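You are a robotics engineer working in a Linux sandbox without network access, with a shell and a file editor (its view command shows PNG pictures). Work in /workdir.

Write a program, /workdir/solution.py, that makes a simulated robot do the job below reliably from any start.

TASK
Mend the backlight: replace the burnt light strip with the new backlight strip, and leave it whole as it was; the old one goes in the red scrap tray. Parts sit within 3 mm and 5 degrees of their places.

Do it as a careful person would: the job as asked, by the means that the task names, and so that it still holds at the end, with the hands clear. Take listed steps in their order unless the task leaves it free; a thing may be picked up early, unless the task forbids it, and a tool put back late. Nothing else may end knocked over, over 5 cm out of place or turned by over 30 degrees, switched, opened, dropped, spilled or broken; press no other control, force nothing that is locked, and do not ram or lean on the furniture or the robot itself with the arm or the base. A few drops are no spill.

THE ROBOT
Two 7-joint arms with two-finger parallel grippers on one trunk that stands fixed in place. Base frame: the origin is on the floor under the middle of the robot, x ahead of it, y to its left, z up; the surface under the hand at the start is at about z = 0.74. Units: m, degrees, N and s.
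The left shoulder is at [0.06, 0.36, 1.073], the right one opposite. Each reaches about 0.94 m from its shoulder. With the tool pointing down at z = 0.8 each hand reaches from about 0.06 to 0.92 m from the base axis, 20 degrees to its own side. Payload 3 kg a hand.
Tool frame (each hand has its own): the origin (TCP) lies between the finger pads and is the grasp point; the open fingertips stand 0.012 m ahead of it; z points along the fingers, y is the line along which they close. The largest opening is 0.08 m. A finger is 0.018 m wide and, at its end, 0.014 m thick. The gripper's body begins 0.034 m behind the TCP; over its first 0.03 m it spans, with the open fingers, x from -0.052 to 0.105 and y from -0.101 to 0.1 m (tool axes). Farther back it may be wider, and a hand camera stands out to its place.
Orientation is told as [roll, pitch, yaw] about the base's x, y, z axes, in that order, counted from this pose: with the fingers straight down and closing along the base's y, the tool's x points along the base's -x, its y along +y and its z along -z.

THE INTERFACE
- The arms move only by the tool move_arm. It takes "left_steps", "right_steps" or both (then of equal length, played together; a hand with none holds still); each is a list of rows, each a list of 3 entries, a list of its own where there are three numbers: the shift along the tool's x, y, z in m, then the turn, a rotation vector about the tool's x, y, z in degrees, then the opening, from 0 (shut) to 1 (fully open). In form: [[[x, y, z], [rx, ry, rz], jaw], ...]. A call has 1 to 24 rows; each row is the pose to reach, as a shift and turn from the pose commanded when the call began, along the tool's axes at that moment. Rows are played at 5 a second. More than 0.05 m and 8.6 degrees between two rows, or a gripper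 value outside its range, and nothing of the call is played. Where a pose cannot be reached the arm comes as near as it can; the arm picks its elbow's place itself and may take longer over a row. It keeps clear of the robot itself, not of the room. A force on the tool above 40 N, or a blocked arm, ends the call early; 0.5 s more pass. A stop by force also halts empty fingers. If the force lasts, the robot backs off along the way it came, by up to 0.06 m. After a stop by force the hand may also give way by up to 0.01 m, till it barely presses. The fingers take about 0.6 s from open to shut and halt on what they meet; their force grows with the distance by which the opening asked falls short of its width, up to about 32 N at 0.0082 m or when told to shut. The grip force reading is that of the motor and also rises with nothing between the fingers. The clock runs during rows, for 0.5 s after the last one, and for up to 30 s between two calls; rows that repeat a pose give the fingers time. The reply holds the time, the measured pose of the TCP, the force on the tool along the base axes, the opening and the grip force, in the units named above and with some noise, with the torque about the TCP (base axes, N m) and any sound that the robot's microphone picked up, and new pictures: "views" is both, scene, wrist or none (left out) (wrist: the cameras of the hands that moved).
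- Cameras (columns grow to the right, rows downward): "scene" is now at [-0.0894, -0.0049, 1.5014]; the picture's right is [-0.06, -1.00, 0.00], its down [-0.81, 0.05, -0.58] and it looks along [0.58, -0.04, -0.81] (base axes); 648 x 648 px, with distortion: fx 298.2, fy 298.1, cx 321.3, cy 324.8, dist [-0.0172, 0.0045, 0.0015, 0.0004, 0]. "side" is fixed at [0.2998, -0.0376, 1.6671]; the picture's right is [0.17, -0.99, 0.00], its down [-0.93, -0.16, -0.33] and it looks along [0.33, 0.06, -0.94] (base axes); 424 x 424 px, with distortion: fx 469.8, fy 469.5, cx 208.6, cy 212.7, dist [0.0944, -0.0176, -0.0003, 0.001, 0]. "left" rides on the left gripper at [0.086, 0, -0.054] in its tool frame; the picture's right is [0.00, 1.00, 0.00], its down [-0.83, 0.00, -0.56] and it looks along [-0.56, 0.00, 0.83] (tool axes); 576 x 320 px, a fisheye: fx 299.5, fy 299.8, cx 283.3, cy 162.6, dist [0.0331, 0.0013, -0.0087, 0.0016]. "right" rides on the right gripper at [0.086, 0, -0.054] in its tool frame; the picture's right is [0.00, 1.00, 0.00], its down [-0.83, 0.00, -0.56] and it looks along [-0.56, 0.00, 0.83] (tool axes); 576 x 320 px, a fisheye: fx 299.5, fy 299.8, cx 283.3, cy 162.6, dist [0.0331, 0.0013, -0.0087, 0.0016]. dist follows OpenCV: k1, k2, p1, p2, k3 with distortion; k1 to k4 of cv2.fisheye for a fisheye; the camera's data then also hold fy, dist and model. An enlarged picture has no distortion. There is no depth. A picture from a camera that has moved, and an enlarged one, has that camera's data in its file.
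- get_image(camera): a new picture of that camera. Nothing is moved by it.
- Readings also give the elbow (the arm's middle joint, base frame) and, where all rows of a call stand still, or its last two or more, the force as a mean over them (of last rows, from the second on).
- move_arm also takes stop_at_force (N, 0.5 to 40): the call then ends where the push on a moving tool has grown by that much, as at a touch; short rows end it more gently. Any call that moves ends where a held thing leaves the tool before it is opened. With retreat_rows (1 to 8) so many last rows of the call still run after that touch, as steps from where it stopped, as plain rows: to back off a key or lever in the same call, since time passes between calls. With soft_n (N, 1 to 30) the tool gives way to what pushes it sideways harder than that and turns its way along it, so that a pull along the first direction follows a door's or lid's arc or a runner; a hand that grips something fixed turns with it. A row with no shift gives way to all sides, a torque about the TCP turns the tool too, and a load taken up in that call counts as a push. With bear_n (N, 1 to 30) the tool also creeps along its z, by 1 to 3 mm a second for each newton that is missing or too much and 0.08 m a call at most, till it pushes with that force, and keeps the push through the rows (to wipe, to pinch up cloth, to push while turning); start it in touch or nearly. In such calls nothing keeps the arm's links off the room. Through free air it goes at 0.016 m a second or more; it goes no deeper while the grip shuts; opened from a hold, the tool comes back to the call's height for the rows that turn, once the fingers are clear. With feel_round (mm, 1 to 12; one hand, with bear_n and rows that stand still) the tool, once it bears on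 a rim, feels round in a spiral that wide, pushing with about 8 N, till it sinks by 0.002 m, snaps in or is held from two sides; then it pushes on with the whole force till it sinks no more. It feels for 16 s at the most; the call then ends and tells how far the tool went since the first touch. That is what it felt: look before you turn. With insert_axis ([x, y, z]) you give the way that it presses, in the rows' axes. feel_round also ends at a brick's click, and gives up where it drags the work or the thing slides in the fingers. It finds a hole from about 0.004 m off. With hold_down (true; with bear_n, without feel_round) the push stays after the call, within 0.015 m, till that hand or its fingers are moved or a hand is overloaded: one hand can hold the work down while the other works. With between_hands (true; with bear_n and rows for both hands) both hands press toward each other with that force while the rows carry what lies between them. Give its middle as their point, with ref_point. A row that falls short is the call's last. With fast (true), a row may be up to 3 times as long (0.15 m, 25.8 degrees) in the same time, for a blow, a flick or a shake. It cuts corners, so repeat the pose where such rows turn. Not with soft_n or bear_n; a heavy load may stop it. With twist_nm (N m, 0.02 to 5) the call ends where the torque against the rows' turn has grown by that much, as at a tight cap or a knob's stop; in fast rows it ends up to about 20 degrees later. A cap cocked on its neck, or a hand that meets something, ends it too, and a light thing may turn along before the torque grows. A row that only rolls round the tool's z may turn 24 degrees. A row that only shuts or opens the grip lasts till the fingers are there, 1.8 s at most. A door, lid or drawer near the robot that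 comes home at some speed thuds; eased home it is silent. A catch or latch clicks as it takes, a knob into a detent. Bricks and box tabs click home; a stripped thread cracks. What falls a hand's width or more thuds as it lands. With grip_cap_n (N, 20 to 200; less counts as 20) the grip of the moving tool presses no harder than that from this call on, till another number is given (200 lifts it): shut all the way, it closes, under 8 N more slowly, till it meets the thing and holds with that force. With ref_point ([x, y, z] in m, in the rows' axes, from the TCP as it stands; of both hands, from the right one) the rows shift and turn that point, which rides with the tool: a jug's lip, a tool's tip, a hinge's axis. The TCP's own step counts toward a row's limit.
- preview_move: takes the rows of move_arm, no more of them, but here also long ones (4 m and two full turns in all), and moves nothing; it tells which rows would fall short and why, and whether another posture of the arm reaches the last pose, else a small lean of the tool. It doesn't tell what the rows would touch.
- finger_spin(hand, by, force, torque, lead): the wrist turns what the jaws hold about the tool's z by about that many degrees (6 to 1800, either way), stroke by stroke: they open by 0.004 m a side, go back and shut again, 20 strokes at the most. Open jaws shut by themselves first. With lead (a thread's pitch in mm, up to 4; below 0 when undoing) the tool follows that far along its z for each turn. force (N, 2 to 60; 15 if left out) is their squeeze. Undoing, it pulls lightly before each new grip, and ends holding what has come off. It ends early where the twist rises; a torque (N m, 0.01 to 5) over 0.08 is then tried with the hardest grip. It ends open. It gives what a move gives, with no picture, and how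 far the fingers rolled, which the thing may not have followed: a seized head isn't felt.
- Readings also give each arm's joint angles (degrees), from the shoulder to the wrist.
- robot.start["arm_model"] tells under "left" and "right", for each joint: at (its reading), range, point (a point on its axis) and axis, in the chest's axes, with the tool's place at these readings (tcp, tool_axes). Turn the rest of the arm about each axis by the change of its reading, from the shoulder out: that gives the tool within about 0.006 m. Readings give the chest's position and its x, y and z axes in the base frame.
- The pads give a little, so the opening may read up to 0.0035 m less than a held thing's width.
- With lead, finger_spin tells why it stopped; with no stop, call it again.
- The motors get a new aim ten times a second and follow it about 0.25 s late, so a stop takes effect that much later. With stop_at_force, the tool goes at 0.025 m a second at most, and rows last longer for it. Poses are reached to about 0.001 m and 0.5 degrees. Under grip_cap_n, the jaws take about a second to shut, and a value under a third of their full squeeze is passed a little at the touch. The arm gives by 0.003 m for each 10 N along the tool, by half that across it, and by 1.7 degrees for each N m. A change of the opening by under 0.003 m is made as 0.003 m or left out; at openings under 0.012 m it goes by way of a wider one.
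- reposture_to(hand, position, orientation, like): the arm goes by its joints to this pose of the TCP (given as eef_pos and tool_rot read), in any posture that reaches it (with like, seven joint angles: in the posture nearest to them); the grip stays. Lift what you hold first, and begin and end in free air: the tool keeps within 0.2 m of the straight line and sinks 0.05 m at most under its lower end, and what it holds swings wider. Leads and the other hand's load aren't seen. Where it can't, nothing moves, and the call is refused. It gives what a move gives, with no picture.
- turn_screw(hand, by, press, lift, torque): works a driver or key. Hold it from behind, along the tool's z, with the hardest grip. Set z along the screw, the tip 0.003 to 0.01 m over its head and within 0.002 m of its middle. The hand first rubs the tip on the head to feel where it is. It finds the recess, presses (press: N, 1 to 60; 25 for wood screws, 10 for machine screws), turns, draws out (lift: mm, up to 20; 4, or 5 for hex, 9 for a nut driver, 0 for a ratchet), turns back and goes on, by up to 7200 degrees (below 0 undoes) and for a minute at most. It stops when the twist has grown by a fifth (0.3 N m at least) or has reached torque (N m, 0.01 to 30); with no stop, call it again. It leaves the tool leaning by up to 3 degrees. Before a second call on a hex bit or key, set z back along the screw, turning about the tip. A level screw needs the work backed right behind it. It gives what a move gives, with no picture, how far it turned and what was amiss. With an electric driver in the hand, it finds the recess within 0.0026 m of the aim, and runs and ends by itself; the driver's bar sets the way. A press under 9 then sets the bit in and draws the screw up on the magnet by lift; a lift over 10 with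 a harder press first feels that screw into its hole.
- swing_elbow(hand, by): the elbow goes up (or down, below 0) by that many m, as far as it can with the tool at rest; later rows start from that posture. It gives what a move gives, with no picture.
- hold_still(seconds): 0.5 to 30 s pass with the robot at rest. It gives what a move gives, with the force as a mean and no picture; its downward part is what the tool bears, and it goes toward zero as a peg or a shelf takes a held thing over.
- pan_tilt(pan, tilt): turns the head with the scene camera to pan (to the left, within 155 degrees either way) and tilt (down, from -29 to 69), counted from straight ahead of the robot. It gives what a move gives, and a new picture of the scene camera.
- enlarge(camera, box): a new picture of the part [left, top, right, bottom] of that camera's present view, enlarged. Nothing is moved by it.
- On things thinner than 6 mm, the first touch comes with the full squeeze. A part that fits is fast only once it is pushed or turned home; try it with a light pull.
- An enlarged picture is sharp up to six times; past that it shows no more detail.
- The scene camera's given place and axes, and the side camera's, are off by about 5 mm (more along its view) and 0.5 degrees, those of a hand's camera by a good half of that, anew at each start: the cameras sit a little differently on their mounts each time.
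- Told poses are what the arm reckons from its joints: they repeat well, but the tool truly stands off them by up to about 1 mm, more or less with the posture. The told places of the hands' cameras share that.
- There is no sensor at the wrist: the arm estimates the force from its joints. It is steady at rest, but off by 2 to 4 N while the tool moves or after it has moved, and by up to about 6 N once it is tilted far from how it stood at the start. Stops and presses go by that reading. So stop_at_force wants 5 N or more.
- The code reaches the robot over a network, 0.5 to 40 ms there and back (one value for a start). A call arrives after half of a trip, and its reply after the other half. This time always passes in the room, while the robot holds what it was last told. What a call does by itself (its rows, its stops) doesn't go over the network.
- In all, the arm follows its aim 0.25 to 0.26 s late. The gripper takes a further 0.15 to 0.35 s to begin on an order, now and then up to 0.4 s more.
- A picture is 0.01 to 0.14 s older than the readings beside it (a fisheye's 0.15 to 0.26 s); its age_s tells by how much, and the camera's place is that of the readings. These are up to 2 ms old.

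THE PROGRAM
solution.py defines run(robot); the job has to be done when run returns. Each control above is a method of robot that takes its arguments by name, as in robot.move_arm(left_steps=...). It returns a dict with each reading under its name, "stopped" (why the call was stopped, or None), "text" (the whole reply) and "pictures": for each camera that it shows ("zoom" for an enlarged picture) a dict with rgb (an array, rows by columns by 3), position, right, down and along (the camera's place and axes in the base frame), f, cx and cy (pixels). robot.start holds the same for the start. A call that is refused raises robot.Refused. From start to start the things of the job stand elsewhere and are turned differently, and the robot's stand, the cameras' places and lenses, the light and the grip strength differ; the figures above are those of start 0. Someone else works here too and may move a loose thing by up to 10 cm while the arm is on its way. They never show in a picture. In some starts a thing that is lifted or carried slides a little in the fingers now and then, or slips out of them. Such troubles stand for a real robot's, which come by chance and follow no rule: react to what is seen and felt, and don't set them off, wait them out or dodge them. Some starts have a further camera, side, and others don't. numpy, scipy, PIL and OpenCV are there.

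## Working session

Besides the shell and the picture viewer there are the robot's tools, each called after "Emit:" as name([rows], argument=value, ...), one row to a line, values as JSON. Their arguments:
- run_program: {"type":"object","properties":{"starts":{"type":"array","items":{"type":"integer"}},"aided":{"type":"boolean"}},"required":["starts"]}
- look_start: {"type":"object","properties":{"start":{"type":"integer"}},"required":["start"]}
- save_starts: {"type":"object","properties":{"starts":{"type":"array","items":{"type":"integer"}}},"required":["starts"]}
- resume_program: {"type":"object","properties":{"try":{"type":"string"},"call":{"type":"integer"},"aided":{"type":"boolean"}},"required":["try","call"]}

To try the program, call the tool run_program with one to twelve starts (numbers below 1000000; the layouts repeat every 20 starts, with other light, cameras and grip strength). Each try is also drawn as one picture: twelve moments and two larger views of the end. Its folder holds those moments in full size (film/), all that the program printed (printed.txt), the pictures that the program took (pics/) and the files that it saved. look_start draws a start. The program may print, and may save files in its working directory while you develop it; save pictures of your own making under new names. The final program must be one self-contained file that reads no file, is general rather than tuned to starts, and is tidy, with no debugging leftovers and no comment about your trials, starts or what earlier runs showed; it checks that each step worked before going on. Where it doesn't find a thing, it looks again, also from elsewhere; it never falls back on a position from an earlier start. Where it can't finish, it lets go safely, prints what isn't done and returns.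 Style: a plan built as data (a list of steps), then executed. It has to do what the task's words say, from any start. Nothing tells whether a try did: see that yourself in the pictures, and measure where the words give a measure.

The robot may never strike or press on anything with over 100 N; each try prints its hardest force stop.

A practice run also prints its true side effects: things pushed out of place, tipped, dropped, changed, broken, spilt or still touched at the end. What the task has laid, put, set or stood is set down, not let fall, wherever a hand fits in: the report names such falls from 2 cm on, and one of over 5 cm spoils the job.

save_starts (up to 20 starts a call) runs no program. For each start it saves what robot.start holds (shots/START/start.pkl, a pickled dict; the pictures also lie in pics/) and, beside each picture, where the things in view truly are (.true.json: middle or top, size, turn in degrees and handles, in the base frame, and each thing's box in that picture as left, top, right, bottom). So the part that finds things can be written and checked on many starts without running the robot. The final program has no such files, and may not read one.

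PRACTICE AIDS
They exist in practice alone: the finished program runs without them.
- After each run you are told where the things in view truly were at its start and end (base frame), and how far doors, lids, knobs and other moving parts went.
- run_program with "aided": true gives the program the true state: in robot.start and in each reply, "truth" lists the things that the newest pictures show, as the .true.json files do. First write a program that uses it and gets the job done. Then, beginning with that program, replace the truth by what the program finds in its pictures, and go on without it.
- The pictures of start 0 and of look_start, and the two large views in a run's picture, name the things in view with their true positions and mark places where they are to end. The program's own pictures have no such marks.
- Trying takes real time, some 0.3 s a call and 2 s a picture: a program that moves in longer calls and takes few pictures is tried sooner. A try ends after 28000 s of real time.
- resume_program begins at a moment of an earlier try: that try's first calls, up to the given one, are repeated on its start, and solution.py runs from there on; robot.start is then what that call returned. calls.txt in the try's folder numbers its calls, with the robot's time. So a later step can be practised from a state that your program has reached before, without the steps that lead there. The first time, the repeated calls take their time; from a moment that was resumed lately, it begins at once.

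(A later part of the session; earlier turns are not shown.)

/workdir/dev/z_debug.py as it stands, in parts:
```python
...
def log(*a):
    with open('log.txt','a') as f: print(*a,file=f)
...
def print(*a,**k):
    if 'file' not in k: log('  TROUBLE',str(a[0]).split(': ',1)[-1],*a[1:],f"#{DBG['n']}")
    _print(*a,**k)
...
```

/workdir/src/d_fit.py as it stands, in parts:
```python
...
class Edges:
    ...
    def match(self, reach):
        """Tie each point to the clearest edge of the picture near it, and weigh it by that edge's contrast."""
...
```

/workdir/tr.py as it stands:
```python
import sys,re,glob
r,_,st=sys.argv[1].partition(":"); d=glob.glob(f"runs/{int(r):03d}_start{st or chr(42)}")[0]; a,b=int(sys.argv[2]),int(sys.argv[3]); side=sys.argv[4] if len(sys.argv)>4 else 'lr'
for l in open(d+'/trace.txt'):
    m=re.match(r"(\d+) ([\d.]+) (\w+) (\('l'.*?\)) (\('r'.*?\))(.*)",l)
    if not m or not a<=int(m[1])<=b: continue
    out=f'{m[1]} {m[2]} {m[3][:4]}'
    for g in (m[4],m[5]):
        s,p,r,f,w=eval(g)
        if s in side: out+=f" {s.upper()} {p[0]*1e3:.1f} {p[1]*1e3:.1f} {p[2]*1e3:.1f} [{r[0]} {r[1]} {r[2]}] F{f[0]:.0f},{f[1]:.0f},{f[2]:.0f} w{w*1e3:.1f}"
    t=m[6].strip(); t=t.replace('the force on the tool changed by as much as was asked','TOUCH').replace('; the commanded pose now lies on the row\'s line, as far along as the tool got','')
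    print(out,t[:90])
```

```bash
cd /workdir; python lg.py 27 | cut -c1-2300
```

```text
##### runs/027_start1
 | surve  | calib r | calib l | find_  | -rrb | -lrb | -nrb | -frb <DROP down 0.49 [-182, -30, 43] 0 #219 > <G [([-183,-28,0],0)> <TRUE [-183, -28, 0] h 12 yaw -89.0 tilt 0 > | -d <DROP diffuser across 0.85 [40, -316, 49] 0 #255 > <G diffuser [([34,-282,23],0)> <TRUE diffuser [36, -283, 0] h 58 yaw -89.0 tilt 8 > | find_  <ROW 0 > | -lsp <DROP up 0.96 [0, 78, 49] 0 #315 > <G [([3,77,11],0)> <TRUE [0, 77, 16] h 17 yaw -88.0 tilt 4 > <#362 40Nl> | -rsp | scrap bs | +ns <DROP across 0.50 [-2, 52, 48] 23 #448 > <G [([-8,95,32],40)> <TRUE [-8, 95, 13] h 45 yaw -50.0 tilt 10 > t0.1 | +rsp t3.9 | +lsp t2.4 | +d <#573 left the tool> <stopped in row 5 (right hand): held thing left tool; commanded pose is #573> <G diffuser [([36,-315,0],0)> <TRUE diffuser [36, -316, 0] h 14 yaw -90.0 tilt 0 > t4.9 t5.5 t11.9 t5.3 t6.6 <diffuser does not go into its seat. #656 > <## MOVED backlight pan [ 40. -311. 0.] -89.0 > <pan cannot be measured. #699 > <G diffuser [([48,-312,24],0)> <TRUE diffuser [41, -317, 27] h 28 yaw -90.0 tilt 3 > <there is no room for diffuser. #714 > <GAVE UP put in diffuser > | give_  <there is no room for diffuser. #716 > <there is no room for diffuser. #720 > <there is no room for diffuser. #724 > <there is no room for diffuser. #728 > | +frb <#744 thud > <stopped in row 4 (right hand): held thing left tool; commanded pose is #744> <pan cannot be measured. #767 > <pan cannot be measured. #787 > <pan cannot be measured. #807 > <GAVE UP put in the > | give_  <Not done: put in ; put in ; put in ; put in ; look backlight over #809 #809> END 1175.5
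##### runs/027_start11
 | surve  | calib r | calib l | find_  | -rrb <DROP across 0.15 [-45, -236, 49] -58 #95 > <G [([-30,-210,0],-68)> <TRUE [-31, -210, -1] h 12 yaw -68.0 tilt 0 > <is not where it was. #105 > <G [([25,-239,0],-70)> <TRUE [24, -237, -1] h 12 yaw -70.0 tilt 0 > | -lrb <DROP up 0.90 [2, 150, 48] 89 #162 > <G [([-2,154,41],90)> <TRUE [0, 150, 32] h 12 yaw -90.0 tilt 0 > | -nrb <#243 40Nl> | -frb <#291 40Nl> | -d <DROP diffuser across 0.44 [26, -198, 49] 0 #319 > <G diffuser [([20,-159,40],0)> <TRUE diffuser [20, -159, -1] h 95 yaw -90.0 tilt 15 > | find_  <ROW 0 > | -lsp <DROP across 0.74 [-183, 160, 50] 0 #381 > <G [([-174,150,0],0)> <TRUE [-173, 152, -3] h 16 yaw -89.0 tilt 90 > <is not where it was. #391 > <G [([-175,150,0],0)> <TRUE [-173, 152, -3] h 16 yaw -89.0 tilt 90 > <is not where it was. #402 > <G [([-174,150,0],0)> <TRUE [-173, 152, -3] h 16 yaw -89.0 tilt 90 > <is not where it was. #413 > <GAVE UP take off the > | give_  <Not done: take off ; take off ; scrap ; put in ; put in ; put in ; put #417> END 603.5 
##### runs/027_start16
 | surve  | calib r | calib l | find_  | -rrb <DROP across 0.74 [-117, -373, 49] -6 #89 > <G [([-101,-340,0],-18)> <TRUE [-100, -341, 0] h 12 yaw -18.0 tilt 0 > | -lrb | -nrb | -frb <DROP across 0.96 [-182, -31, 59] 0 #240 > <G [([-187,-31,0],0)> <TRUE [-186, -32, 0] h 12 yaw -90.0 tilt 0 > | -d | find_  <ROW 0 > | -lsp | -rsp <DROP across 0.49 [-65, -162, 49] 0 #362 > <G [([-51,-131,11],0)> <TRUE [-50, -131, 11] h 15 yaw -90.0 tilt 0 > | scrap bs <DROP up 0.26 [0, -1, 49] 0 #401 > <G [([0,0,9],0)> <TRUE [0, -1, 8] h 10 yaw -90.0 tilt 0 > | +ns t0.1 | +rsp t2.8 | +lsp t4.0 | +d <DROP diffuser across 0.93 [0, 0, 49] 0 #537 > <## MOVED backlight pan [14. -8. 0.] -88.0 > <G diffuser [([39,-344,0],0)> <TRUE diffuser [40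, -345, 0] h 14 yaw -90.0 tilt 0 > t0.3 | +frb t2.0 | +nrb <DROP up 0.30 [-144, -139, 40] 0 #622 > <G [([-145,-141,0],1)> <TRUE [-144, -141, 0] h 12 yaw -90.0 tilt 0 > t3.3 | +lrb t1.6 <#713 40Nl> | +rrb t1.7 | finis  END 1006.9
##### runs/027_start17
 | surve  | calib r | calib l | find_  | -rrb <DROP across 0.91 [-124, -391, 49] 0 #81 > <#83 out of reach> <#84 out of reach> <#85 out of reach> <#86 out of reach> <#87 out of reach> <right arm cannot reach. #87 > <#89 out of reach> <#90 out of reach> <#91 out of reach> <#92 out of reach> <#93 out of reach> <right arm cannot reach. #93 > <#95 out of reach> <#96 out of reach> <#97 out of reach> <#98 out of reach> <#99 out of reach> <right arm cannot reach. #99 > <GAVE UP take off the > | give_  <#101 out of reach> <#102 out of reach> <#103 out of reach> <#104 out of reach> <#105 out of reach> <right arm cannot reach. #105 > <#107 out of reach> <#108 out of reach> <#109 out of reach> <#110 out of reach> <#111 out of reach> <right arm cannot reach. #111 > <#113 out of reach> <#114 out of reach> <#115 out of reach> <#116 out of reach> <#117 out of reach> <right arm cannot reach. #117 > <#119 out of reach> <#120 out of reach> <#121 out of reach> <#122 out of reach> <#123 out of reach> <right arm cannot reach. #123 > <GAVE UP let go > <Not done: take off ; take off ; take off ; take off ; take off diffuse #123> END 181.8 
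##### runs/027_start18
 | surve  | calib r | calib l | find_  | -rrb <DROP across 0.76 [-117, -373, 49] -6 #78 > <G [([-102,-347,0],-17)> <TRUE [-103, -347, -1] h 12 yaw -16.0 tilt 0 > | -lrb <DROP across 0.24 [-60, 126, 49] 52 #145 > | -nrb <#177 40Nl> <DROP across 0.62 [-137, -122, 58] 0 #186 > <G [([-119,-78,0],0)> <TRUE [-120, -79, -1] h 12 yaw -90.0 tilt 0 > <DRAG F=8 to [-137, -78, 0] > <had to be slid clear first. #201 > <G [([-139,-78,0],0)> <TRUE [-139, -79, -1] h 12 yaw -90.0 tilt 0 > | -frb | -d | find_  <ROW 0 > | -lsp <DROP across 0.59 [-146, 143, 49] 0 #329 > <G [([-113,130,0],0)> <TRUE [-113, 130, 0] h 16 yaw -90.0 tilt 0 > <#351 40Nl> | -rsp <DROP up 0.32 [0, -25, 48] 0 #381 > <G [([25,-39,4],0)> <TRUE [25, -42, 1] h 16 yaw -175.0 tilt 90 > <is not between fingers. #395 > <G [([25,-37,4],-90)> <TRUE [25, -39, 1] h 16 yaw -176.0 tilt 90 > <is not between fingers. #409 > <G [([26,-36,4],-90)> <TRUE [25, -38, 1] h 16 yaw -177.0 tilt 90 > <is not between fingers. #423 > <GAVE UP take off the > | give_  <Not done: take off ; scrap ; put in ; put in ; put in ; put in diffuse #427> END 624.1 
##### runs/027_start19
 | surve  | calib r | calib l | find_  | -rrb | -lrb | -nrb <#167 40Nl> <DROP across 0.37 [-124, -87, 59] 0 #176 > <G [([-112,-56,0],0)> <TRUE [-112, -57, 0] h 12 yaw -90.0 tilt 0 > <DRAG F=8 to [-111, -165, 0] > <had to be slid clear first. #190 > <G [([-111,-165,0],0)> <TRUE [-112, -166, 0] h 12 yaw -90.0 tilt 0 > <#212 40Nr> | -frb <DROP down 0.85 [-182, -31, 43] 0 #249 > <G [([-183,-30,0],0)> <TRUE [-183, -30, 0] h 12 yaw -90.0 tilt 0 > | -d | find_  <ROW 0 > | -lsp <DROP up 0.49 [1, 78, 49] -1 #328 > <G [([3,78,11],-1)> <TRUE [1, 78, 16] h 17 yaw -92.0 tilt 4 > <#373 40Nl> | -rsp <DROP up 0.42 [0, -26, 49] -1 #406 > <G [([0,-14,11],-1)> <TRUE [1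, -14, 8] h 17 yaw 117.0 tilt 90 > <is not between fingers. #420 > <G [([0,-14,11],-1)> <TRUE [2, -15, 8] h 17 yaw 116.0 tilt 90 > <is not between fingers. #435 > <G [([1,-14,11],-1)> <TRUE [2, -15, 8] h 17 yaw 115.0 tilt 90 > <is not between fingers. #449 > <GAVE UP take off the > | give_  <Not done: take off ; scrap ; put in ; put in ; put in ; put in diffuse #454> END 629.2 
##### runs/027_start20
 | surve  | calib r | calib l | find_  | -rrb <#93 left the tool> <stopped in row 14 (right hand): held thing left tool; commanded pose i #93> <G [([-119,-378,0],-5)> <TRUE [-119, -379, 0] h 12 yaw -4.0 tilt 0 > | -lrb <DROP across 0.40 [-84, 115, 49] 38 #156 > | -nrb | -frb <DROP up 0.34 [90, -2, 59] 0 #242 > <G [([86,1,41],-1)> <TRUE [90, -4, 33] h 12 yaw -90.0 tilt 0 > <pan cannot be measured. #268 > <G [([86,1,41],-1)> <TRUE [90, -4, 33] h 12 yaw -90.0 tilt 0 > <pan cannot be measured. #294 > <G [([86,1,41],-1)> <TRUE [90, -4, 33] h 12 yaw -90.0 tilt 0 > <pan cannot be measured. #320 > <GAVE UP take off the > | give_  <Not done: take off ; take off diffuser; find ; take off ; take off ; s #323> END 472.2 
##### runs/027_start8
 | surve  | calib r | calib l | find_  | -rrb <DROP across 0.66 [-108, -355, 49] -13 #88 > <G [([-86,-314,0],-29)> <TRUE [-84, -314, 0] h 12 yaw -29.0 tilt 0 > | -lrb | -nrb <DROP across 0.47 [-130, -105, 58] 0 #197 > <G [([-120,-78,0],0)> <TRUE [-119, -78, 0] h 12 yaw -90.0 tilt 0 > <DRAG F=8 to [-138, -151, 0] > <had to be slid clear first. #212 > <G [([-139,-151,0],0)> <TRUE [-138, -151, 0] h 12 yaw -90.0 tilt 0 > | -frb <DROP across 1.00 [-182, -30, 58] 0 #265 > <#269 out of reach> <#270 out of reach> <#271 out of reach> <#272 out of reach> <#273 out of reach> <TRUE [-176, -30, 0] h 12 yaw -90.0 tilt 0 > <right arm cannot reach. #273 > <#275 out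 of reach> <#276 out of reach> <#277 out of reach> <#278 out of reach> <#279 out of reach> <TRUE [-176, -30, 0] h 12 yaw -90.0 tilt 0 > <right arm cannot reach. #279 > <#281 out of reach> <#282 out of reach> <#283 out of reach> <#284 out of reach> <#285 out of reach> <TRUE [-176, -30, 0] h 12 yaw -90.0 tilt 0 > <right arm cannot reach. #285 > <GAVE UP take off the > | give_  <#287 out of reach> <#288 out of reach> <#289 out of reach> <#290 out of reach> <#291 out of reach> <right arm cannot reach. #291 > <#294 out of reach> <#295 out of reach> <#296 out of reach> <#297 out of reach> <#298 out of reach> <right arm cannot reach. #298 > <#301 out of reach> <#302 out of reach> <#303 out of reach> <#304 out of reach> <#305 out of reach> <right arm cannot reach. #305 > <#308 out of reach> <#309 out of reach> <#310 out of reach> <#311 out of reach> <#312 out of reach> <right arm cannot reach. #312 > <GAVE UP let go > <Not done: take off ; take off diffuser; find ; take off ; take off ; s #312> END 431.4 
```

```bash
cd /workdir; sed -n '76,86p' runs/027_start17/trace.txt | sed -E "s/\('l'[^)]*\)//" | cut -c1-420; echo; sed -n '262,272p' runs/027_start8/trace.txt | sed -E "s/\('l'[^)]*\)//" | cut -c1-420
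```

```text
76 135.0 reposture_to  ('r', [0.4965, -0.1911, 0.7965], [0.1, 0.2, 0.0], [0.2, 0.5, -0.4], 0.0117)  [0.1498, 0.552, 1.3219] [0.2809, -0.4909, 1.275]
77 136.7 move_arm  ('r', [0.4966, -0.1909, 0.8089], [0.1, 0.2, -0.1], [-0.5, -0.4, -0.8], 0.0117)  [0.1498, 0.552, 1.3219] [0.273, -0.4909, 1.2832]
78 137.8 hold_still  ('r', [0.4966, -0.1909, 0.8089], [0.1, 0.2, -0.1], [-0.4, -0.4, -0.7], 0.0117)  [0.1498, 0.552, 1.3219] [0.273, -0.4909, 1.2832]
79 137.8 get_image  ('r', [0.4966, -0.1909, 0.8089], [0.1, 0.2, -0.1], [-0.4, -0.4, -0.7], 0.0117) taken [0.1498, 0.552, 1.3219] [0.273, -0.4909, 1.2832]
80 141.4 move_arm  ('r', [0.3725, -0.4304, 0.8093], [0.4, -1.3, 90.2], [0.3, 0.0, -0.4], 0.0195)  [0.1489, 0.5519, 1.3218] [0.0602, -0.589, 1.306]
81 142.7 move_arm  ('r', [0.3725, -0.4303, 0.8094], [-0.1, -1.3, 90.2], [0.0, 0.4, 0.0], 0.0)  [0.1489, 0.5519, 1.3218] [0.0599, -0.5879, 1.3069]
82 144.3 hold_still  ('r', [0.3725, -0.4303, 0.8094], [-0.1, -1.3, 90.2], [0.0, 0.4, 0.0], 0.0)  [0.1489, 0.5519, 1.3218] [0.0599, -0.5879, 1.3069]
83 145.0 move_arm  ('r', [0.3725, -0.4303, 0.8103], [-0.1, -1.3, 90.2], [0.0, 0.4, -0.7], 0.0) right hand out of reach, approached as far as the arm can: row 1 (row 1: the arm would meet the robot's body; short by 0.01 m and 0.0 degrees) [0.1489, 0.5519, 1.3218] [0.059, -0.5879, 1.307]
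84 145.8 swing_elbow  ('r', [0.3725, -0.4303, 0.8103], [-0.1, -1.3, 90.2], [0.1, 0.3, -0.7], 0.0) right hand out of reach, approached as far as the arm can: row 1 [0.1489, 0.5519, 1.3218] [0.059, -0.5879, 1.307]
85 146.6 move_arm  ('r', [0.3725, -0.4303, 0.8103], [-0.1, -1.3, 90.2], [0.1, 0.3, -0.8], 0.0) right hand out of reach, approached as far as the arm can: row 1 (row 1: the arm would meet the robot's body; short by 0.011 m and 0.0 degrees) [0.1489, 0.5519, 1.3218] [0.059, -0.5879, 1.307]
86 147.4 swing_elbow  ('r', [0.3725, -0.4303, 0.8103], [-0.1, -1.3, 90.2], [0.0, 0.3, -0.7], 0.0) right hand out of reach, approached as far as the arm can: row 1 [0.1489, 0.5519, 1.3218] [0.059, -0.5879, 1.307]

262 380.7 hold_still  ('r', [0.6382, -0.2049, 0.8186], [-0.1, -0.1, 90.4], [-1.3, -1.5, 0.7], 0.0117)  [0.2332, 0.496, 1.3139] [0.3191, -0.4759, 1.2351]
263 380.7 get_image  ('r', [0.6382, -0.2049, 0.8186], [-0.1, -0.1, 90.4], [-1.3, -1.5, 0.7], 0.0117) taken [0.2332, 0.496, 1.3139] [0.3191, -0.4759, 1.2351]
264 385.5 move_arm  ('r', [0.3652, -0.2351, 0.8176], [0.0, -1.5, 90.2], [0.7, -1.6, 0.9], 0.0195)  [0.2332, 0.496, 1.3139] [0.1861, -0.51, 1.334]
265 387.0 move_arm  ('r', [0.3651, -0.2353, 0.8176], [0.0, -1.4, 90.2], [0.2, -1.3, -0.3], 0.0)  [0.2332, 0.496, 1.3139] [0.1861, -0.51, 1.334]
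266 388.5 hold_still  ('r', [0.3651, -0.2353, 0.8176], [0.0, -1.4, 90.2], [0.2, -1.3, -0.2], 0.0)  [0.2332, 0.496, 1.3139] [0.1861, -0.51, 1.334]
267 389.9 move_arm  ('r', [0.3647, -0.2358, 0.8332], [0.0, -1.4, 90.3], [-0.9, 0.1, -0.6], 0.0)  [0.2332, 0.496, 1.3139] [0.1722, -0.606, 1.2561]
268 390.6 move_arm  ('r', [0.3649, -0.2358, 0.8329], [0.0, -1.4, 90.2], [-0.8, 0.2, -0.5], 0.0)  [0.2332, 0.496, 1.3139] [0.173, -0.6061, 1.2561]
269 391.3 move_arm  ('r', [0.3651, -0.2349, 0.8339], [0.0, -1.4, 89.7], [-0.8, -0.5, 0.3], 0.0) right hand out of reach, approached as far as the arm can: row 1 (row 1: the arm would meet the robot's body; short by 0.017 m and 7.0 degrees) [0.2332, 0.496, 1.3139] [0.1729, -0.6051, 1.257]
270 392.1 swing_elbow  ('r', [0.3651, -0.2349, 0.8339], [0.0, -1.4, 89.7], [-0.8, -0.6, 0.2], 0.0) right hand out of reach, approached as far as the arm can: row 1 [0.2332, 0.496, 1.3139] [0.1729, -0.6051, 1.257]
271 392.8 move_arm  ('r', [0.3651, -0.2349, 0.8339], [0.0, -1.4, 89.7], [-0.8, -0.6, 0.3], 0.0) right hand out of reach, approached as far as the arm can: row 1 (row 1: the arm would meet the robot's body; short by 0.018 m and 7.0 degrees) [0.2332, 0.496, 1.3139] [0.1729, -0.6051, 1.257]
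272 393.6 swing_elbow  ('r', [0.3651, -0.2349, 0.8339], [0.0, -1.4, 89.7], [-0.9, -0.6, 0.2], 0.0) right hand out of reach, approached as far as the arm can: row 1 [0.2332, 0.496, 1.3139] [0.1729, -0.6051, 1.257]
```

```bash
cd /workdir; grep -n -A200 'put_in diffuser' runs/027_start1/log.txt | cut -c1-200 | head -70; python tr.py 27:1 566 668 r | cut -c1-130 | awk 'NR<14 || NR>24'
```

```text
168:== put_in diffuser #558 t=763.0
169-  pan r #564 f67 [0.9 -0.3 0.2 | -0.00 0.00 -0.43] s=0.97/116 
170-  part #568 f68 [-0.4 -0.4 -0.3 | -0.08 0.11 0.08] s=1.00/105 T(1,1,0 yaw -0 tilt 0) w=24.1
171-  #573 t=780.4 stopped in row 5 (right hand): the held thing left the tool; the commanded pose is now the measured one
172-  TROUBLE stopped in row 5 (right hand): the held thing left the tool; the commanded pose is now the measured one. #573
173-  spot diffuser #580 p25 s=0.67 [-2.0 -4.0 0.0 | 0.00 0.00 -0.00] T(-1,4,-0 yaw -0 tilt 0)
174-  spot diffuser #580 p26 s=0.82 [-8.0 -2.0 0.0 | 0.00 0.00 -0.00] T(5,2,-15 yaw -0 tilt 0)
175-  spot diffuser #580 p27 s=0.74 [-8.0 10.0 0.0 | 0.00 0.00 -0.00] T(5,-10,-30 yaw -0 tilt 0)
176-  spot diffuser #580 p28 s=0.67 [-10.0 18.0 0.0 | 0.00 0.00 -0.00] T(7,-18,-45 yaw -0 tilt 0)
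177-  part #580 f69 [-1.6 4.7 -0.3 | -0.07 0.09 -0.05] s=1.00/278 T(0,-0,-0 yaw -0 tilt 0) w=0.0
178-  part #580 f70 [1.8 -0.1 -0.3 | -7.04 0.01 0.06] s=0.63/251 T(3,-9,-21 yaw -0 tilt 0) w=0.0
179-  GUESSES diffuser [([36, -315, 0], 0), ([34, -306, 21], 0), ([36, -315, 0], 0)]
180-  TRUE diffuser [36, -316, 0] h 14 yaw -90.0 tilt 0 
181-  part #584 f71 [0.5 -0.7 -0.1 | 0.08 0.06 0.09] s=1.00/104 T(-0,0,0 yaw -0 tilt 0) w=23.9
182-  part #584 f72 [-1.0 -0.5 -0.2 | 0.19 0.01 0.00] s=0.35/109 T(4,-9,-21 yaw -0 tilt 0) w=23.9
183-  part #584 f73 [0.5 -0.6 -0.3 | -0.02 0.11 0.08] s=1.00/104 T(-0,0,0 yaw -0 tilt 0) w=23.9
184-  hold T(0,0,-4 yaw -0 tilt 1) w=3.6
185-  let go z=0.0
186-  pan r #603 f74 [0.0 0.1 0.1 | -0.01 0.00 -0.08] s=0.94/116 
187-  part #607 f75 [-0.3 0.6 -0.4 | -0.10 0.11 -0.11] s=1.00/106 T(0,-0,0 yaw 0 tilt 0) w=23.7
188-  hold T(0,-1,-2 yaw -0 tilt 1) w=3.6
189-  hold T(-0,-1,-12 yaw 0 tilt 2) w=3.4
190-  touch [-0.4 -0.0 4.9 | 0.10 0.00 0.05] F=0
191-  miss [-0.4 -0.0 4.9 | 0.10 0.00 0.05] F=0
192-  hold T(-0,-1,-15 yaw 0 tilt 3) w=3.4
193-  hold T(-0,-1,-15 yaw 0 tilt 3) w=3.4
194-  touch [-0.4 -0.1 5.5 | 0.10 -0.30 -0.05] F=1
195-  miss [-0.4 -0.1 5.5 | 0.10 -0.30 -0.05] F=1
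196-  hold T(-0,-0,-14 yaw 0 tilt 3) w=3.4
197-  hold T(-0,-1,-14 yaw 0 tilt 3) w=3.4
198-  touch [-0.4 1.2 11.9 | -0.00 0.00 0.15] F=-0
199-  miss [-0.4 1.2 11.9 | -0.00 0.00 0.15] F=-0
200-  hold T(-0,-1,-22 yaw 0 tilt 4) w=3.4
201-  hold T(-0,-0,-22 yaw 0 tilt 4) w=3.4
202-  touch [-0.4 -0.0 5.3 | 0.30 -0.20 -0.25] F=2
203-  miss [-0.4 -0.0 5.3 | 0.30 -0.20 -0.25] F=2
204-  hold T(-1,0,-20 yaw 1 tilt 4) w=3.5
205-  hold T(-1,-0,-22 yaw 0 tilt 4) w=3.5
206-  touch [0.9 0.0 6.6 | -0.10 -0.20 0.05] F=-0
207-  miss [0.9 0.0 6.6 | -0.10 -0.20 0.05] F=-0
208-  TROUBLE the diffuser does not go into its seat. #656
209-  hold T(-1,-1,-14 yaw 0 tilt 2) w=3.4
210-  ## MOVED backlight pan [  40. -311.    0.] -89.0
211-  hold T(-0,-0,-14 yaw 0 tilt 3) w=3.4
212-  let go z=39.9
213-  pan r #672 f76 [0.1 -4.0 -0.0 | 0.00 -0.00 0.72] s=0.10/118 
214-  spot pan #675 p29 s=0.13 [148.1 -15.1 0.0 | 0.00 0.00 39.00] 
215-  spot pan #678 p30 s=0.03 [5.7 42.0 0.0 | 0.00 0.00 87.00] 
216-  spot pan #681 p31 s=0.10 [142.3 -47.1 0.0 | 0.00 0.00 -16.50] 
217-  spot pan #684 p32 s=0.42 [40.9 -143.8 0.0 | 0.00 0.00 3.00] 
218-  spot pan #687 p33 s=0.63 [0.4 -58.0 0.0 | 0.00 0.00 1.50] 
219-  pan r #687 f77 [2.9 2.5 0.5 | -0.01 0.01 -0.75] s=0.51/216 
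220-  pan r #690 f78 [0.6 0.6 -0.0 | 0.00 0.00 1.04] s=0.22/117 T(-1,10,-0 yaw -1 tilt 0)
221-  spot pan #693 p34 s=0.67 [-2.0 2.0 0.0 | 0.00 0.00 -1.50] 
222-  pan r #693 f79 [5.3 1.5 -0.2 | -0.01 -0.00 0.91] s=0.47/216 
223-  pan r #696 f80 [-0.5 -4.6 -0.1 | 0.01 -0.00 -1.25] s=0.24/118 T(2,13,-0 yaw 3 tilt 0)
224-  spot pan #699 p35 s=0.67 [4.0 0.0 0.0 | 0.00 0.00 1.50] 
225-  pan r #699 f81 [-3.2 1.6 -0.1 | 0.00 -0.00 -0.78] s=0.51/216 
226-  TROUBLE the pan cannot be measured. #699
227-  spot diffuser #705 p36 s=0.25 [-7.8 26.1 0.0 | 0.00 0.00 0.00] T(9,-27,27 yaw -0 tilt 3)
228-  spot diffuser #705 p37 s=0.25 [-8.2 -23.9 0.0 | 0.00 0.00 1.50] T(9,23,12 yaw -2 tilt 3)
229-  spot diffuser #705 p38 s=0.25 [-10.1 -15.9 0.0 | 0.00 0.00 1.50] T(11,15,-3 yaw -2 tilt 3)
230-  spot diffuser #705 p39 s=0.26 [-12.0 -5.9 0.0 | 0.00 0.00 0.00] T(13,5,-18 yaw -0 tilt 3)
231-  part #705 f82 [-5.4 2.1 -0.6 | -2.41 0.00 -0.28] s=0.90/248 T(6,-3,-14 yaw -0 tilt 3) w=24.4
232-  part #705 f83 [3.9 8.5 -2.8 | -2.18 0.08 -0.77] s=0.93/190 T(-7,-4,2 yaw -0 tilt 3) w=24.4
233-  GUESSES diffuser [([48, -312, 24], 0), ([35, -313, 40], 0), ([48, -312, 41], 0), ([44, -321, 27], 1)]
234-  TRUE diffuser [41, -317, 27] h 28 yaw -90.0 tilt 3 
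235-  part #708 f84 [-5.0 -0.1 0.2 | 0.14 -0.01 0.64] s=0.37/73 T(-2,-4,2 yaw -1 tilt 3) w=24.4
236-  part #708 f85 [-0.8 -4.4 -1.8 | -0.18 0.10 1.02] s=0.44/125 T(7,1,-12 yaw -1 tilt 3) w=24.4
237-  part #708 f86 [-6.2 -5.5 0.1 | 0.05 0.01 -0.31] s=0.45/117 T(-0,1,-14 yaw -0 tilt 3) w=24.4
566 773.3 move R 547.7 -366.3 823.9 [0.0 -0.2 90.1] F0,0,0 w24.1 [0.237, 0.5021, 1.308] [0.213, -0.551, 1.289]
567 774.4 hold R 547.7 -366.3 823.9 [0.0 -0.2 90.1] F0,0,0 w24.1 [0.237, 0.5021, 1.308] [0.213, -0.551, 1.289]
568 774.4 get_ R 547.7 -366.3 823.9 [0.0 -0.2 90.1] F0,0,0 w24.1 taken [0.237, 0.5021, 1.308] [0.213, -0.551, 1.289]
569 775.5 move R 548.1 -406.9 813.4 [-0.1 -0.3 90.1] F-1,-0,1 w24.1 [0.237, 0.5021, 1.308] [0.2048, -0.5631, 1.2839]
570 776.2 move R 548.3 -405.7 785.0 [0.0 -0.2 90.1] F-0,0,1 w24.1 [0.237, 0.5021, 1.308] [0.22, -0.57, 1.2659]
571 777.7 move R 547.9 -406.5 762.9 [0.0 -0.2 90.1] F0,-0,1 w24.1 [0.237, 0.5021, 1.308] [0.231, -0.572, 1.2529]
572 779.0 move R 547.9 -406.5 763.0 [0.0 -0.2 90.1] F1,-1,1 w3.6 [0.237, 0.5021, 1.308] [0.231, -0.572, 1.2529]
573 780.4 move R 547.8 -406.3 810.9 [-0.1 -0.2 90.2] F-0,-0,-1 w0.0 stopped in row 5 (right hand): the held thing left the tool; t
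574 781.9 hold R 547.8 -406.3 810.8 [0.0 -0.2 90.1] F0,-0,0 w0.0 [0.237, 0.5021, 1.308] [0.2058, -0.5648, 1.2808]
575 782.8 move R 547.8 -406.3 810.8 [0.0 -0.2 90.1] F0,-0,0 w0.0 [0.237, 0.5021, 1.308] [0.2058, -0.5648, 1.2808]
576 783.7 move R 547.8 -405.9 833.0 [0.0 -0.2 90.1] F0,-0,-0 w0.0 [0.237, 0.5021, 1.308] [0.194, -0.5591, 1.2939]
577 784.4 move R 547.9 -405.7 832.9 [0.0 -0.2 90.1] F0,-0,-0 w0.0 [0.237, 0.5021, 1.308] [0.194, -0.5591, 1.2939]
578 787.4 move R 587.2 -407.1 1028.4 [0.2 -0.3 -0.2] F2,-0,2 w0.0 [0.237, 0.5021, 1.308] [0.1352, -0.433, 1.382]
590 820.4 move R 544.0 -406.7 782.3 [0.4 0.2 90.1] F-0,-2,-2 w3.6 [0.237, 0.5019, 1.3081] [0.2229, -0.5598, 1.2729]
591 822.1 move R 543.2 -407.5 835.5 [0.2 -0.3 90.0] F-1,-2,0 w3.6 [0.237, 0.5019, 1.3081] [0.1916, -0.5469, 1.3048]
592 822.9 move R 548.2 -406.7 835.9 [0.1 -0.3 90.1] F-1,-1,-1 w3.6 [0.237, 0.5019, 1.3081] [0.194, -0.5511, 1.3011]
593 824.0 hold R 548.2 -406.7 836.0 [0.1 -0.3 90.1] F-1,-0,-1 w3.6 [0.237, 0.5019, 1.3081] [0.194, -0.5511, 1.3011]
594 824.0 get_ R 548.2 -406.7 836.0 [0.1 -0.3 90.1] F-1,-0,-1 w3.6 taken [0.237, 0.5019, 1.3081] [0.194, -0.5511, 1.3011]
595 825.1 move R 547.7 -406.8 806.4 [-0.1 0.2 90.1] F1,-0,-1 w3.6 [0.237, 0.5019, 1.3081] [0.2111, -0.5541, 1.2869]
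596 827.2 move R 548.7 -406.9 770.6 [0.0 0.2 90.0] F1,-1,-2 w3.6 [0.237, 0.5019, 1.3081] [0.2321, -0.5601, 1.2661]
597 829.4 move R 548.4 -406.6 762.2 [-0.2 0.2 90.1] F1,-1,3 w3.6 stopped in row 8 (right hand): TOUCH [0.237, 0.5019, 1.3081] [0.2
598 830.5 move R 548.4 -406.6 762.2 [-0.2 0.2 90.1] F1,-0,3 w23.7 [0.237, 0.5019, 1.3081] [0.236, -0.5611, 1.2612]
599 831.4 move R 548.1 -406.8 791.8 [-0.2 0.2 90.1] F-2,-0,-1 w23.7 [0.237, 0.5019, 1.3081] [0.2199, -0.5541, 1.281]
600 832.3 move R 547.8 -406.7 833.0 [-0.2 0.1 90.1] F0,-2,2 w23.7 [0.237, 0.5019, 1.3081] [0.1981, -0.5421, 1.306]
601 834.2 move R 598.3 -200.6 873.9 [0.0 -0.1 90.0] F0,1,1 w23.7 [0.237, 0.5019, 1.3081] [0.2778, -0.4741, 1.2881]
602 835.3 hold R 599.3 -201.9 873.9 [0.0 -0.1 89.9] F-0,1,-0 w23.7 [0.237, 0.501, 1.308] [0.2778, -0.4741, 1.2881]
603 835.3 get_ R 599.3 -201.9 873.9 [0.0 -0.1 89.9] F-0,1,-0 w23.7 taken [0.237, 0.501, 1.308] [0.2778, -0.4741, 1.2881]
604 836.9 move R 548.1 -366.7 832.9 [-0.2 -0.3 90.1] F0,-1,1 w23.7 [0.2379, 0.5008, 1.308] [0.2111, -0.5328, 1.306]
605 837.6 move R 548.5 -366.7 823.4 [-0.1 -0.1 90.1] F-0,-1,0 w23.7 [0.237, 0.5008, 1.3081] [0.217, -0.5337, 1.301]
606 838.7 hold R 548.5 -366.7 823.5 [-0.1 -0.1 90.1] F-0,-2,0 w23.7 [0.237, 0.5008, 1.3081] [0.217, -0.5337, 1.301]
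607 838.7 get_ R 548.5 -366.7 823.5 [-0.1 -0.1 90.1] F-0,-2,0 w23.7 taken [0.237, 0.5008, 1.3081] [0.217, -0.5337, 1.301]
608 839.7 move R 548.3 -405.9 813.3 [-0.1 -0.2 90.1] F1,-1,1 w23.7 [0.237, 0.5008, 1.3081] [0.2089, -0.55, 1.293]
609 840.4 move R 548.4 -405.8 784.9 [-0.1 -0.2 90.1] F1,-0,-0 w23.7 [0.237, 0.5008, 1.3081] [0.2249, -0.554, 1.2771]
610 841.9 move R 548.6 -406.0 763.4 [-0.1 -0.1 90.1] F1,-0,0 w23.7 [0.237, 0.5008, 1.3081] [0.2369, -0.557, 1.2639]
611 843.2 move R 548.6 -406.1 763.4 [-0.1 -0.1 90.1] F0,-1,0 w3.6 [0.237, 0.5008, 1.3081] [0.2369, -0.557, 1.2639]
612 844.8 move R 548.0 -406.1 812.7 [0.2 -0.1 90.1] F0,1,-1 w3.6 [0.237, 0.5008, 1.3081] [0.21, -0.5489, 1.294]
613 845.9 hold R 548.3 -406.0 812.6 [0.2 -0.1 90.1] F0,1,-1 w3.6 [0.237, 0.5008, 1.3081] [0.2101, -0.5491, 1.2931]
614 845.9 get_ R 548.3 -406.0 812.6 [0.2 -0.1 90.1] F0,1,-1 w3.6 taken [0.237, 0.5008, 1.3081] [0.2101, -0.5491, 1.2931]
615 849.6 move R 510.3 -91.5 813.0 [-0.1 0.0 90.0] F1,-2,-2 w3.4 [0.237, 0.5008, 1.3081] [0.3109, -0.422, 1.273]
616 850.7 hold R 509.9 -91.3 812.8 [0.0 -0.1 90.0] F1,-1,-1 w3.4 [0.237, 0.5008, 1.3081] [0.3109, -0.422, 1.273]
617 850.7 get_ R 509.9 -91.3 812.8 [0.0 -0.1 90.0] F1,-1,-1 w3.4 taken [0.237, 0.5008, 1.3081] [0.3109, -0.422, 1.273]
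618 851.4 move R 510.2 -91.2 812.1 [-0.1 0.0 90.0] F0,-1,-1 w3.4 [0.237, 0.5008, 1.3081] [0.3109, -0.422, 1.273]
619 852.3 move R 510.1 -90.8 807.5 [0.0 -0.1 89.7] F2,1,-1 w3.4 [0.237, 0.5008, 1.3081] [0.313, -0.4211, 1.27]
620 855.0 move R 509.9 -91.3 795.7 [0.0 -0.1 89.7] F-0,-0,0 w3.4 stopped in row 11 (right hand): TOUCH [0.237, 0.5008, 1.3081] [0.
621 855.9 move R 509.7 -91.1 812.3 [0.2 0.0 89.7] F0,-2,-2 w3.4 [0.237, 0.5008, 1.3081] [0.3101, -0.4209, 1.274]
622 857.0 hold R 509.7 -91.0 812.3 [0.2 0.0 89.7] F0,-1,-2 w3.4 [0.237, 0.5008, 1.3081] [0.3109, -0.421, 1.273]
623 857.0 get_ R 509.7 -91.0 812.3 [0.2 0.0 89.7] F0,-1,-2 w3.4 taken [0.237, 0.5008, 1.3081] [0.3109, -0.421, 1.273]
624 857.7 move R 510.8 -91.0 812.7 [0.2 -0.1 89.6] F-0,-1,-2 w3.4 [0.237, 0.5008, 1.3081] [0.3109, -0.421, 1.273]
625 858.8 hold R 510.8 -91.0 812.7 [0.2 0.0 89.6] F-0,-1,-2 w3.4 [0.237, 0.5008, 1.3081] [0.3109, -0.421, 1.273]
626 858.8 get_ R 510.8 -91.0 812.7 [0.2 0.0 89.6] F-0,-1,-2 w3.4 taken [0.237, 0.5008, 1.3081] [0.3109, -0.421, 1.273]
627 859.5 move R 510.4 -90.7 811.2 [0.0 0.0 89.6] F-0,-1,-2 w3.4 [0.237, 0.5008, 1.3081] [0.311, -0.42, 1.273]
628 860.5 move R 510.1 -90.2 806.8 [-0.1 0.0 89.6] F-1,-2,-2 w3.4 [0.237, 0.5008, 1.3081] [0.313, -0.4193, 1.271]
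629 863.2 move R 509.9 -90.0 795.8 [-0.3 -0.1 89.6] F-0,-1,1 w3.4 stopped in row 11 (right hand): TOUCH [0.237, 0.5008, 1.3081] [0
630 864.3 move R 509.9 -90.3 812.7 [0.1 0.0 89.6] F-0,-0,-2 w3.4 [0.237, 0.5008, 1.3081] [0.3099, -0.4189, 1.2751]
631 865.4 hold R 509.9 -90.4 812.5 [0.1 0.0 89.6] F-0,-0,-2 w3.4 [0.237, 0.5008, 1.3081] [0.3099, -0.4189, 1.2751]
632 865.4 get_ R 509.9 -90.4 812.5 [0.1 0.0 89.6] F-0,-0,-2 w3.4 taken [0.237, 0.5008, 1.3081] [0.3099, -0.4189, 1.2751]
633 866.1 move R 510.7 -91.3 813.3 [0.1 -0.1 89.8] F0,0,-1 w3.4 [0.237, 0.5008, 1.3081] [0.31, -0.4202, 1.275]
634 867.2 hold R 510.6 -91.3 812.8 [0.1 0.0 89.8] F-0,0,-1 w3.4 [0.237, 0.5008, 1.3081] [0.3098, -0.419, 1.275]
635 867.2 get_ R 510.6 -91.3 812.8 [0.1 0.0 89.8] F-0,0,-1 w3.4 taken [0.237, 0.5008, 1.3081] [0.3098, -0.419, 1.275]
636 868.0 move R 510.1 -91.9 812.3 [0.0 0.0 89.9] F-1,3,-0 w3.4 [0.237, 0.5008, 1.3081] [0.3098, -0.419, 1.275]
637 868.9 move R 510.0 -91.2 807.6 [0.0 0.3 89.9] F-1,3,2 w3.4 [0.237, 0.5008, 1.3081] [0.3119, -0.4171, 1.2729]
638 870.7 move R 509.9 -91.4 802.7 [0.0 0.0 89.8] F-1,1,-0 w3.4 stopped in row 6 (right hand): TOUCH [0.237, 0.5008, 1.3081] [0.31
639 871.6 move R 510.0 -92.4 812.4 [0.1 -0.2 89.9] F1,2,-2 w3.4 [0.237, 0.5008, 1.3081] [0.309, -0.4191, 1.2762]
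640 872.7 hold R 510.0 -92.4 812.4 [0.1 -0.2 89.9] F1,2,-2 w3.4 [0.237, 0.5008, 1.3081] [0.309, -0.4191, 1.2762]
641 872.7 get_ R 510.0 -92.4 812.4 [0.1 -0.2 89.9] F1,2,-2 w3.4 taken [0.237, 0.5008, 1.3081] [0.309, -0.4191, 1.2762]
642 873.4 move R 510.2 -91.6 811.6 [0.1 -0.1 89.8] F-1,-0,-1 w3.4 [0.237, 0.5008, 1.3081] [0.3099, -0.418, 1.275]
643 874.5 hold R 509.8 -91.6 812.1 [-0.1 -0.1 89.6] F-1,0,-1 w3.4 [0.237, 0.5008, 1.3081] [0.3088, -0.418, 1.2761]
644 874.5 get_ R 509.8 -91.6 812.1 [-0.1 -0.1 89.6] F-1,0,-1 w3.4 taken [0.237, 0.5008, 1.3081] [0.3088, -0.418, 1.2761]
645 875.3 move R 510.6 -91.6 811.5 [-0.1 -0.1 89.6] F-4,-2,-1 w3.4 [0.237, 0.5008, 1.3081] [0.31, -0.4181, 1.276]
646 876.2 move R 510.4 -91.2 807.0 [-0.1 -0.2 89.6] F-3,-2,1 w3.4 [0.237, 0.5008, 1.3081] [0.3118, -0.4169, 1.2729]
647 878.9 move R 511.1 -90.9 795.8 [-0.2 -0.3 89.4] F-4,-2,2 w3.4 stopped in row 11 (right hand): TOUCH [0.237, 0.5008, 1.3081] [0
648 879.8 move R 511.4 -91.4 812.0 [0.0 -0.1 89.3] F0,-0,-2 w3.5 [0.237, 0.5008, 1.3081] [0.309, -0.416, 1.277]
649 880.9 hold R 511.4 -91.4 812.0 [0.0 -0.1 89.3] F0,0,-2 w3.5 [0.237, 0.5008, 1.3081] [0.309, -0.416, 1.277]
650 880.9 get_ R 511.4 -91.4 812.0 [0.0 -0.1 89.3] F0,0,-2 w3.5 taken [0.237, 0.5008, 1.3081] [0.309, -0.416, 1.277]
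651 881.6 move R 511.1 -91.3 812.5 [-0.2 0.3 89.5] F0,1,-1 w3.5 [0.237, 0.5008, 1.3081] [0.3082, -0.4149, 1.2782]
652 882.7 hold R 511.3 -91.2 812.8 [-0.2 0.3 89.5] F1,0,-1 w3.5 [0.237, 0.5008, 1.3081] [0.3082, -0.4149, 1.2782]
653 882.7 get_ R 511.3 -91.2 812.8 [-0.2 0.3 89.5] F1,0,-1 w3.5 taken [0.237, 0.5008, 1.3081] [0.3082, -0.4149, 1.2782]
654 883.5 move R 509.7 -90.9 812.3 [-0.1 0.2 89.5] F0,-1,-2 w3.5 [0.237, 0.5008, 1.3081] [0.3082, -0.4149, 1.2782]
655 884.4 move R 510.8 -91.5 807.0 [-0.2 0.3 89.6] F1,-1,1 w3.4 [0.237, 0.5008, 1.3081] [0.3108, -0.4139, 1.275]
656 886.8 move R 510.0 -91.2 797.1 [-0.2 0.1 89.7] F2,0,-0 w3.4 stopped in row 10 (right hand): TOUCH [0.237, 0.5008, 1.3081] [0.3
657 888.3 hold R 510.0 -91.2 797.3 [-0.2 0.1 89.7] F1,0,-0 w3.4 [0.237, 0.5008, 1.3081] [0.3151, -0.412, 1.27]
658 889.2 move R 510.0 -91.2 797.4 [-0.2 0.0 89.7] F1,0,0 w3.4 [0.237, 0.5008, 1.3081] [0.3151, -0.412, 1.27]
659 890.2 move R 508.9 -91.2 813.0 [0.0 0.2 89.6] F0,-1,-1 w3.4 [0.237, 0.5008, 1.3081] [0.3071, -0.4139, 1.2789]
660 891.3 hold R 509.0 -91.2 813.1 [0.0 0.2 89.6] F0,-1,-1 w3.4 [0.237, 0.5008, 1.3081] [0.3071, -0.4139, 1.2789]
661 891.3 get_ R 509.0 -91.2 813.1 [0.0 0.2 89.6] F0,-1,-1 w3.4 taken [0.237, 0.5008, 1.3081] [0.3071, -0.4139, 1.2789]
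662 895.0 move R 547.8 -405.3 813.2 [0.0 -0.2 90.7] F-1,2,-1 w3.4 [0.237, 0.5008, 1.3081] [0.2121, -0.54, 1.2999]
663 896.1 hold R 547.8 -405.4 813.2 [0.0 -0.1 90.7] F-1,2,-1 w3.4 [0.237, 0.5008, 1.3081] [0.2121, -0.54, 1.2999]
664 896.1 get_ R 547.8 -405.4 813.2 [0.0 -0.1 90.7] F-1,2,-1 w3.4 taken [0.237, 0.5008, 1.3081] [0.2121, -0.54, 1.2999]
665 897.0 move R 548.8 -408.1 808.4 [-0.2 0.2 89.9] F2,-1,-2 w3.4 [0.237, 0.5008, 1.3081] [0.215, -0.5399, 1.2981]
666 898.1 move R 548.8 -406.6 803.2 [-0.3 0.4 90.4] F1,-1,-1 w3.4 stopped in row 3 (right hand): TOUCH [0.237, 0.5008, 1.3081] [0.
667 899.3 move R 548.5 -407.0 802.8 [0.2 -0.1 89.8] F-1,-1,-0 w24.4 [0.237, 0.5008, 1.3081] [0.2179, -0.5411, 1.2939]
668 900.2 move R 548.5 -407.2 832.7 [0.2 -0.1 89.8] F-1,-1,1 w24.4 [0.237, 0.5008, 1.3081] [0.2007, -0.5318, 1.3121]
```

```bash
cd /workdir; cat > dev/t21.py <<'E'
# slides in the fingers: truth errors of held parts
import glob,re,sys
for d in sorted(sum((glob.glob(f'runs/{int(r):03d}_*') for r in sys.argv[1:]),[])):
    step=''; out=[]; last=''
    for l in open(d+'/log.txt'):
        if l.startswith('=='): w=l.split(); step=w[1][:3]+'-'+''.join(x[0] for x in w[2:-2])
        if 'left the tool' in l and 'TROUBLE' not in l: out.append(f'{step} SLIP')
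        m=re.match(r'  (held|hold) (#\d+)?.*T\((\S+),(\S+),(\S+) yaw (\S+) tilt (\S+)\)',l)
        if m:
            x,y,z=map(int,m.group(3,4,5)); t=int(m[7])
            lim=(5 if step.endswith('-d') else 2) if not step.startswith(('set-nrb','set-frb')) else 12
            if max(abs(x),abs(y))>2 or abs(z)>lim:
                s=f"{step} ({x},{y},{z} t{t})"
                if s!=last: out.append(s+(m[2] or ''))
                last=s
    print(d[5:],' '.join(out)[:600])
E
python dev/t21.py 22 23 24 25 26 27
```

```text
022_start1 
022_start14 
022_start3 
022_start7 
023_start1 set-rrb SLIP
023_start12 put-frb (0,2,-3 t1)#473 put-nrb (2,1,-5 t1)#528
023_start14 put-rsp (0,-3,0 t0)#385 put-rsp (-1,-3,1 t0)#398 put-rsp (-1,-3,0 t0)#403 put-rsp (-1,-3,0 t1)#416 put-lsp (-1,3,1 t1)#453 put-lsp (0,3,1 t1)#456 put-lsp (0,3,0 t2)#483 put-lsp (0,3,1 t2)#486 put-nrb (0,0,-4 t1)#572 put-lrb (1,-1,-5 t1)#602
023_start3 set-lrb (3,0,-1 t0)#107 put-ns (1,1,-3 t1)#353 put-lsp (0,4,0 t0)#411 put-lsp (1,4,1 t0)#416 put-lsp (1,4,0 t0)#424 put-lsp (1,4,1 t1)#427 put-lsp (1,4,0 t1)#433 put-lsp (0,4,1 t1)#436 put-lsp (0,5,1 t1)#460 put-lsp (0,4,0 t1)#466 put-lsp (0,3,0 t2)#469 put-lrb (0,1,-3 t1)#683 put-lrb (1,0,-3 t1)#732 put-lrb (0,1,-3 t2)#836
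023_start7 set-lrb (3,0,0 t0)#118 set-d (1,-5,0 t1)#235 set-d (0,-5,-1 t1)#238 set-lsp (0,4,-1 t0)#279 set-lsp (1,4,-1 t0)#284 put-rsp (1,-3,0 t1)#407 put-rsp (1,-3,1 t2)#412 put-lsp (1,3,1 t0)#463 put-lsp (1,4,2 t0)#466 put-lsp (1,4,1 t1)#480 put-lsp (0,3,1 t1)#491 put-lsp (1,3,1 t1)#494 put-lsp (1,4,2 t1)#505 put-lsp (0,4,1 t1)#522 put-lsp (0,4,1 t2)#533 put-lsp (1,4,1 t2)#546 put-nrb (1,-1,-3 t0)#631 put-rrb (-2,-1,-3 t1)#694
023_start9 put-rsp (0,-3,0 t0)#379 put-rsp (0,-3,0 t1)#392 put-frb (0,1,-3 t1)#492
024_start1 put-nrb (0,3,0 t0)#565 put-nrb (-1,3,-2 t1)#568 put-nrb (0,2,-3 t1)#586 put-nrb (0,1,-3 t1)#606 put-rrb SLIP put-rrb (1,0,-3 t1)#972 put-rrb (0,0,-3 t1)#1038 put-rrb (1,0,-3 t1)#1085
024_start4 put-ns (0,-3,-3 t2)#391 put-ns (0,-3,-2 t2)#400
025_start0 set-lrb (0,0,-3 t2)#126 put-lrb (0,-1,-3 t1)#546
025_start10 put-nrb (0,3,0 t0)#511 put-nrb (0,3,-1 t0)#514
025_start11 set-rrb (1,1,-3 t0)#85 set-d SLIP set-d (-1,9,-18 t4) set-d (0,10,-18 t3)
025_start13 set-lrb (0,1,-3 t1)#127 put-frb (-1,-1,-3 t1)#510
025_start15 put-frb (0,1,-4 t1)#472 put-frb (0,1,-3 t1)#481 put-nrb (1,-1,-4 t1)#513 put-rrb (1,-1,-3 t1)#571
025_start16 set-rrb (1,0,-3 t2)#89 put-frb (0,0,-3 t1)#489 put-nrb (1,0,-4 t1)#516
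025_start2 set-lrb (0,0,-3 t1)#123 put-frb (0,-1,-3 t1)#476
025_start4 set-rrb (0,0,-3 t2)#79 put-frb (0,1,-4 t1)#460
025_start5 put-frb (0,-1,-3 t1)#479 put-nrb (0,0,-3 t1)#531
025_start8 set-lrb SLIP set-lrb (-1,-1,-5 t1)#150 set-lrb (-1,0,-6 t2)#153
026_start16 set-rrb (0,0,-3 t1)#112 put-nrb (0,0,-3 t1)#688 put-lrb (-1,1,-5 t2)#735 put-lrb (-1,0,-3 t1)#738
026_start17 
026_start18 set-lrb (12,-9,-13 t4)#152 set-lrb (1,-15,-8 t1)#155 set-lsp (1,0,-3 t1) put-ns (1,-4,-4 t4)#524 put-ns (4,-1,-2 t2)#527
026_start19 
026_start20 set-lrb (-1,-1,-6 t0)#145 set-lsp (-1,-1,-3 t0) scr-bs (-1,-1,-5 t2)#464 put-ns (2,-13,-4 t18)#509 put-ns (13,1,-5 t19)#512
026_start8 set-rrb (0,0,-3 t1)#104 set-nrb (1,-30,-9 t2)#246 set-nrb (0,-29,-12 t3)#249 set-frb (0,3,0 t0)#304 set-d (-1,2,-24 t5) put-nrb (1,-29,0 t0)#718 put-nrb (1,-28,-3 t1)#721 put-nrb (0,-29,-4 t2)#736 put-nrb (0,-30,-2 t1)#739 put-nrb (0,-29,-4 t2)#754 put-nrb (0,-29,-2 t1)#757 put-nrb (0,-30,-1 t0)#763 put-nrb (0,-29,-2 t0)#766 put-nrb (0,-30,-4 t2)#783 put-nrb (0,-30,-2 t1)#786 put-nrb (0,-30,0 t0)#806
027_start1 set-lsp (0,0,6 t4) put-ns (0,0,-3 t6)#466 put-d SLIP put-d (0,-1,-12 t2) put-d (0,-1,-15 t3) put-d (0,0,-14 t3) put-d (0,-1,-14 t3) put-d (0,-1,-22 t4) put-d (0,0,-22 t4) put-d (-1,0,-20 t4) put-d (-1,0,-22 t4) put-d (-1,-1,-14 t2) put-d (0,0,-14 t3) put-frb SLIP
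027_start11 set-d (-1,4,-24 t3)
027_start16 put-d (-2,-27,-50 t9) put-frb (0,0,-3 t1)#598 put-nrb (0,-1,-4 t1)#665
027_start17 
027_start18 set-lrb (0,-18,-9 t179)#149
027_start19 set-lrb (0,0,-3 t2)#130 set-lsp (0,0,6 t2)
027_start20 set-rrb SLIP set-lrb (-1,-8,-9 t3)#160
027_start8 
```

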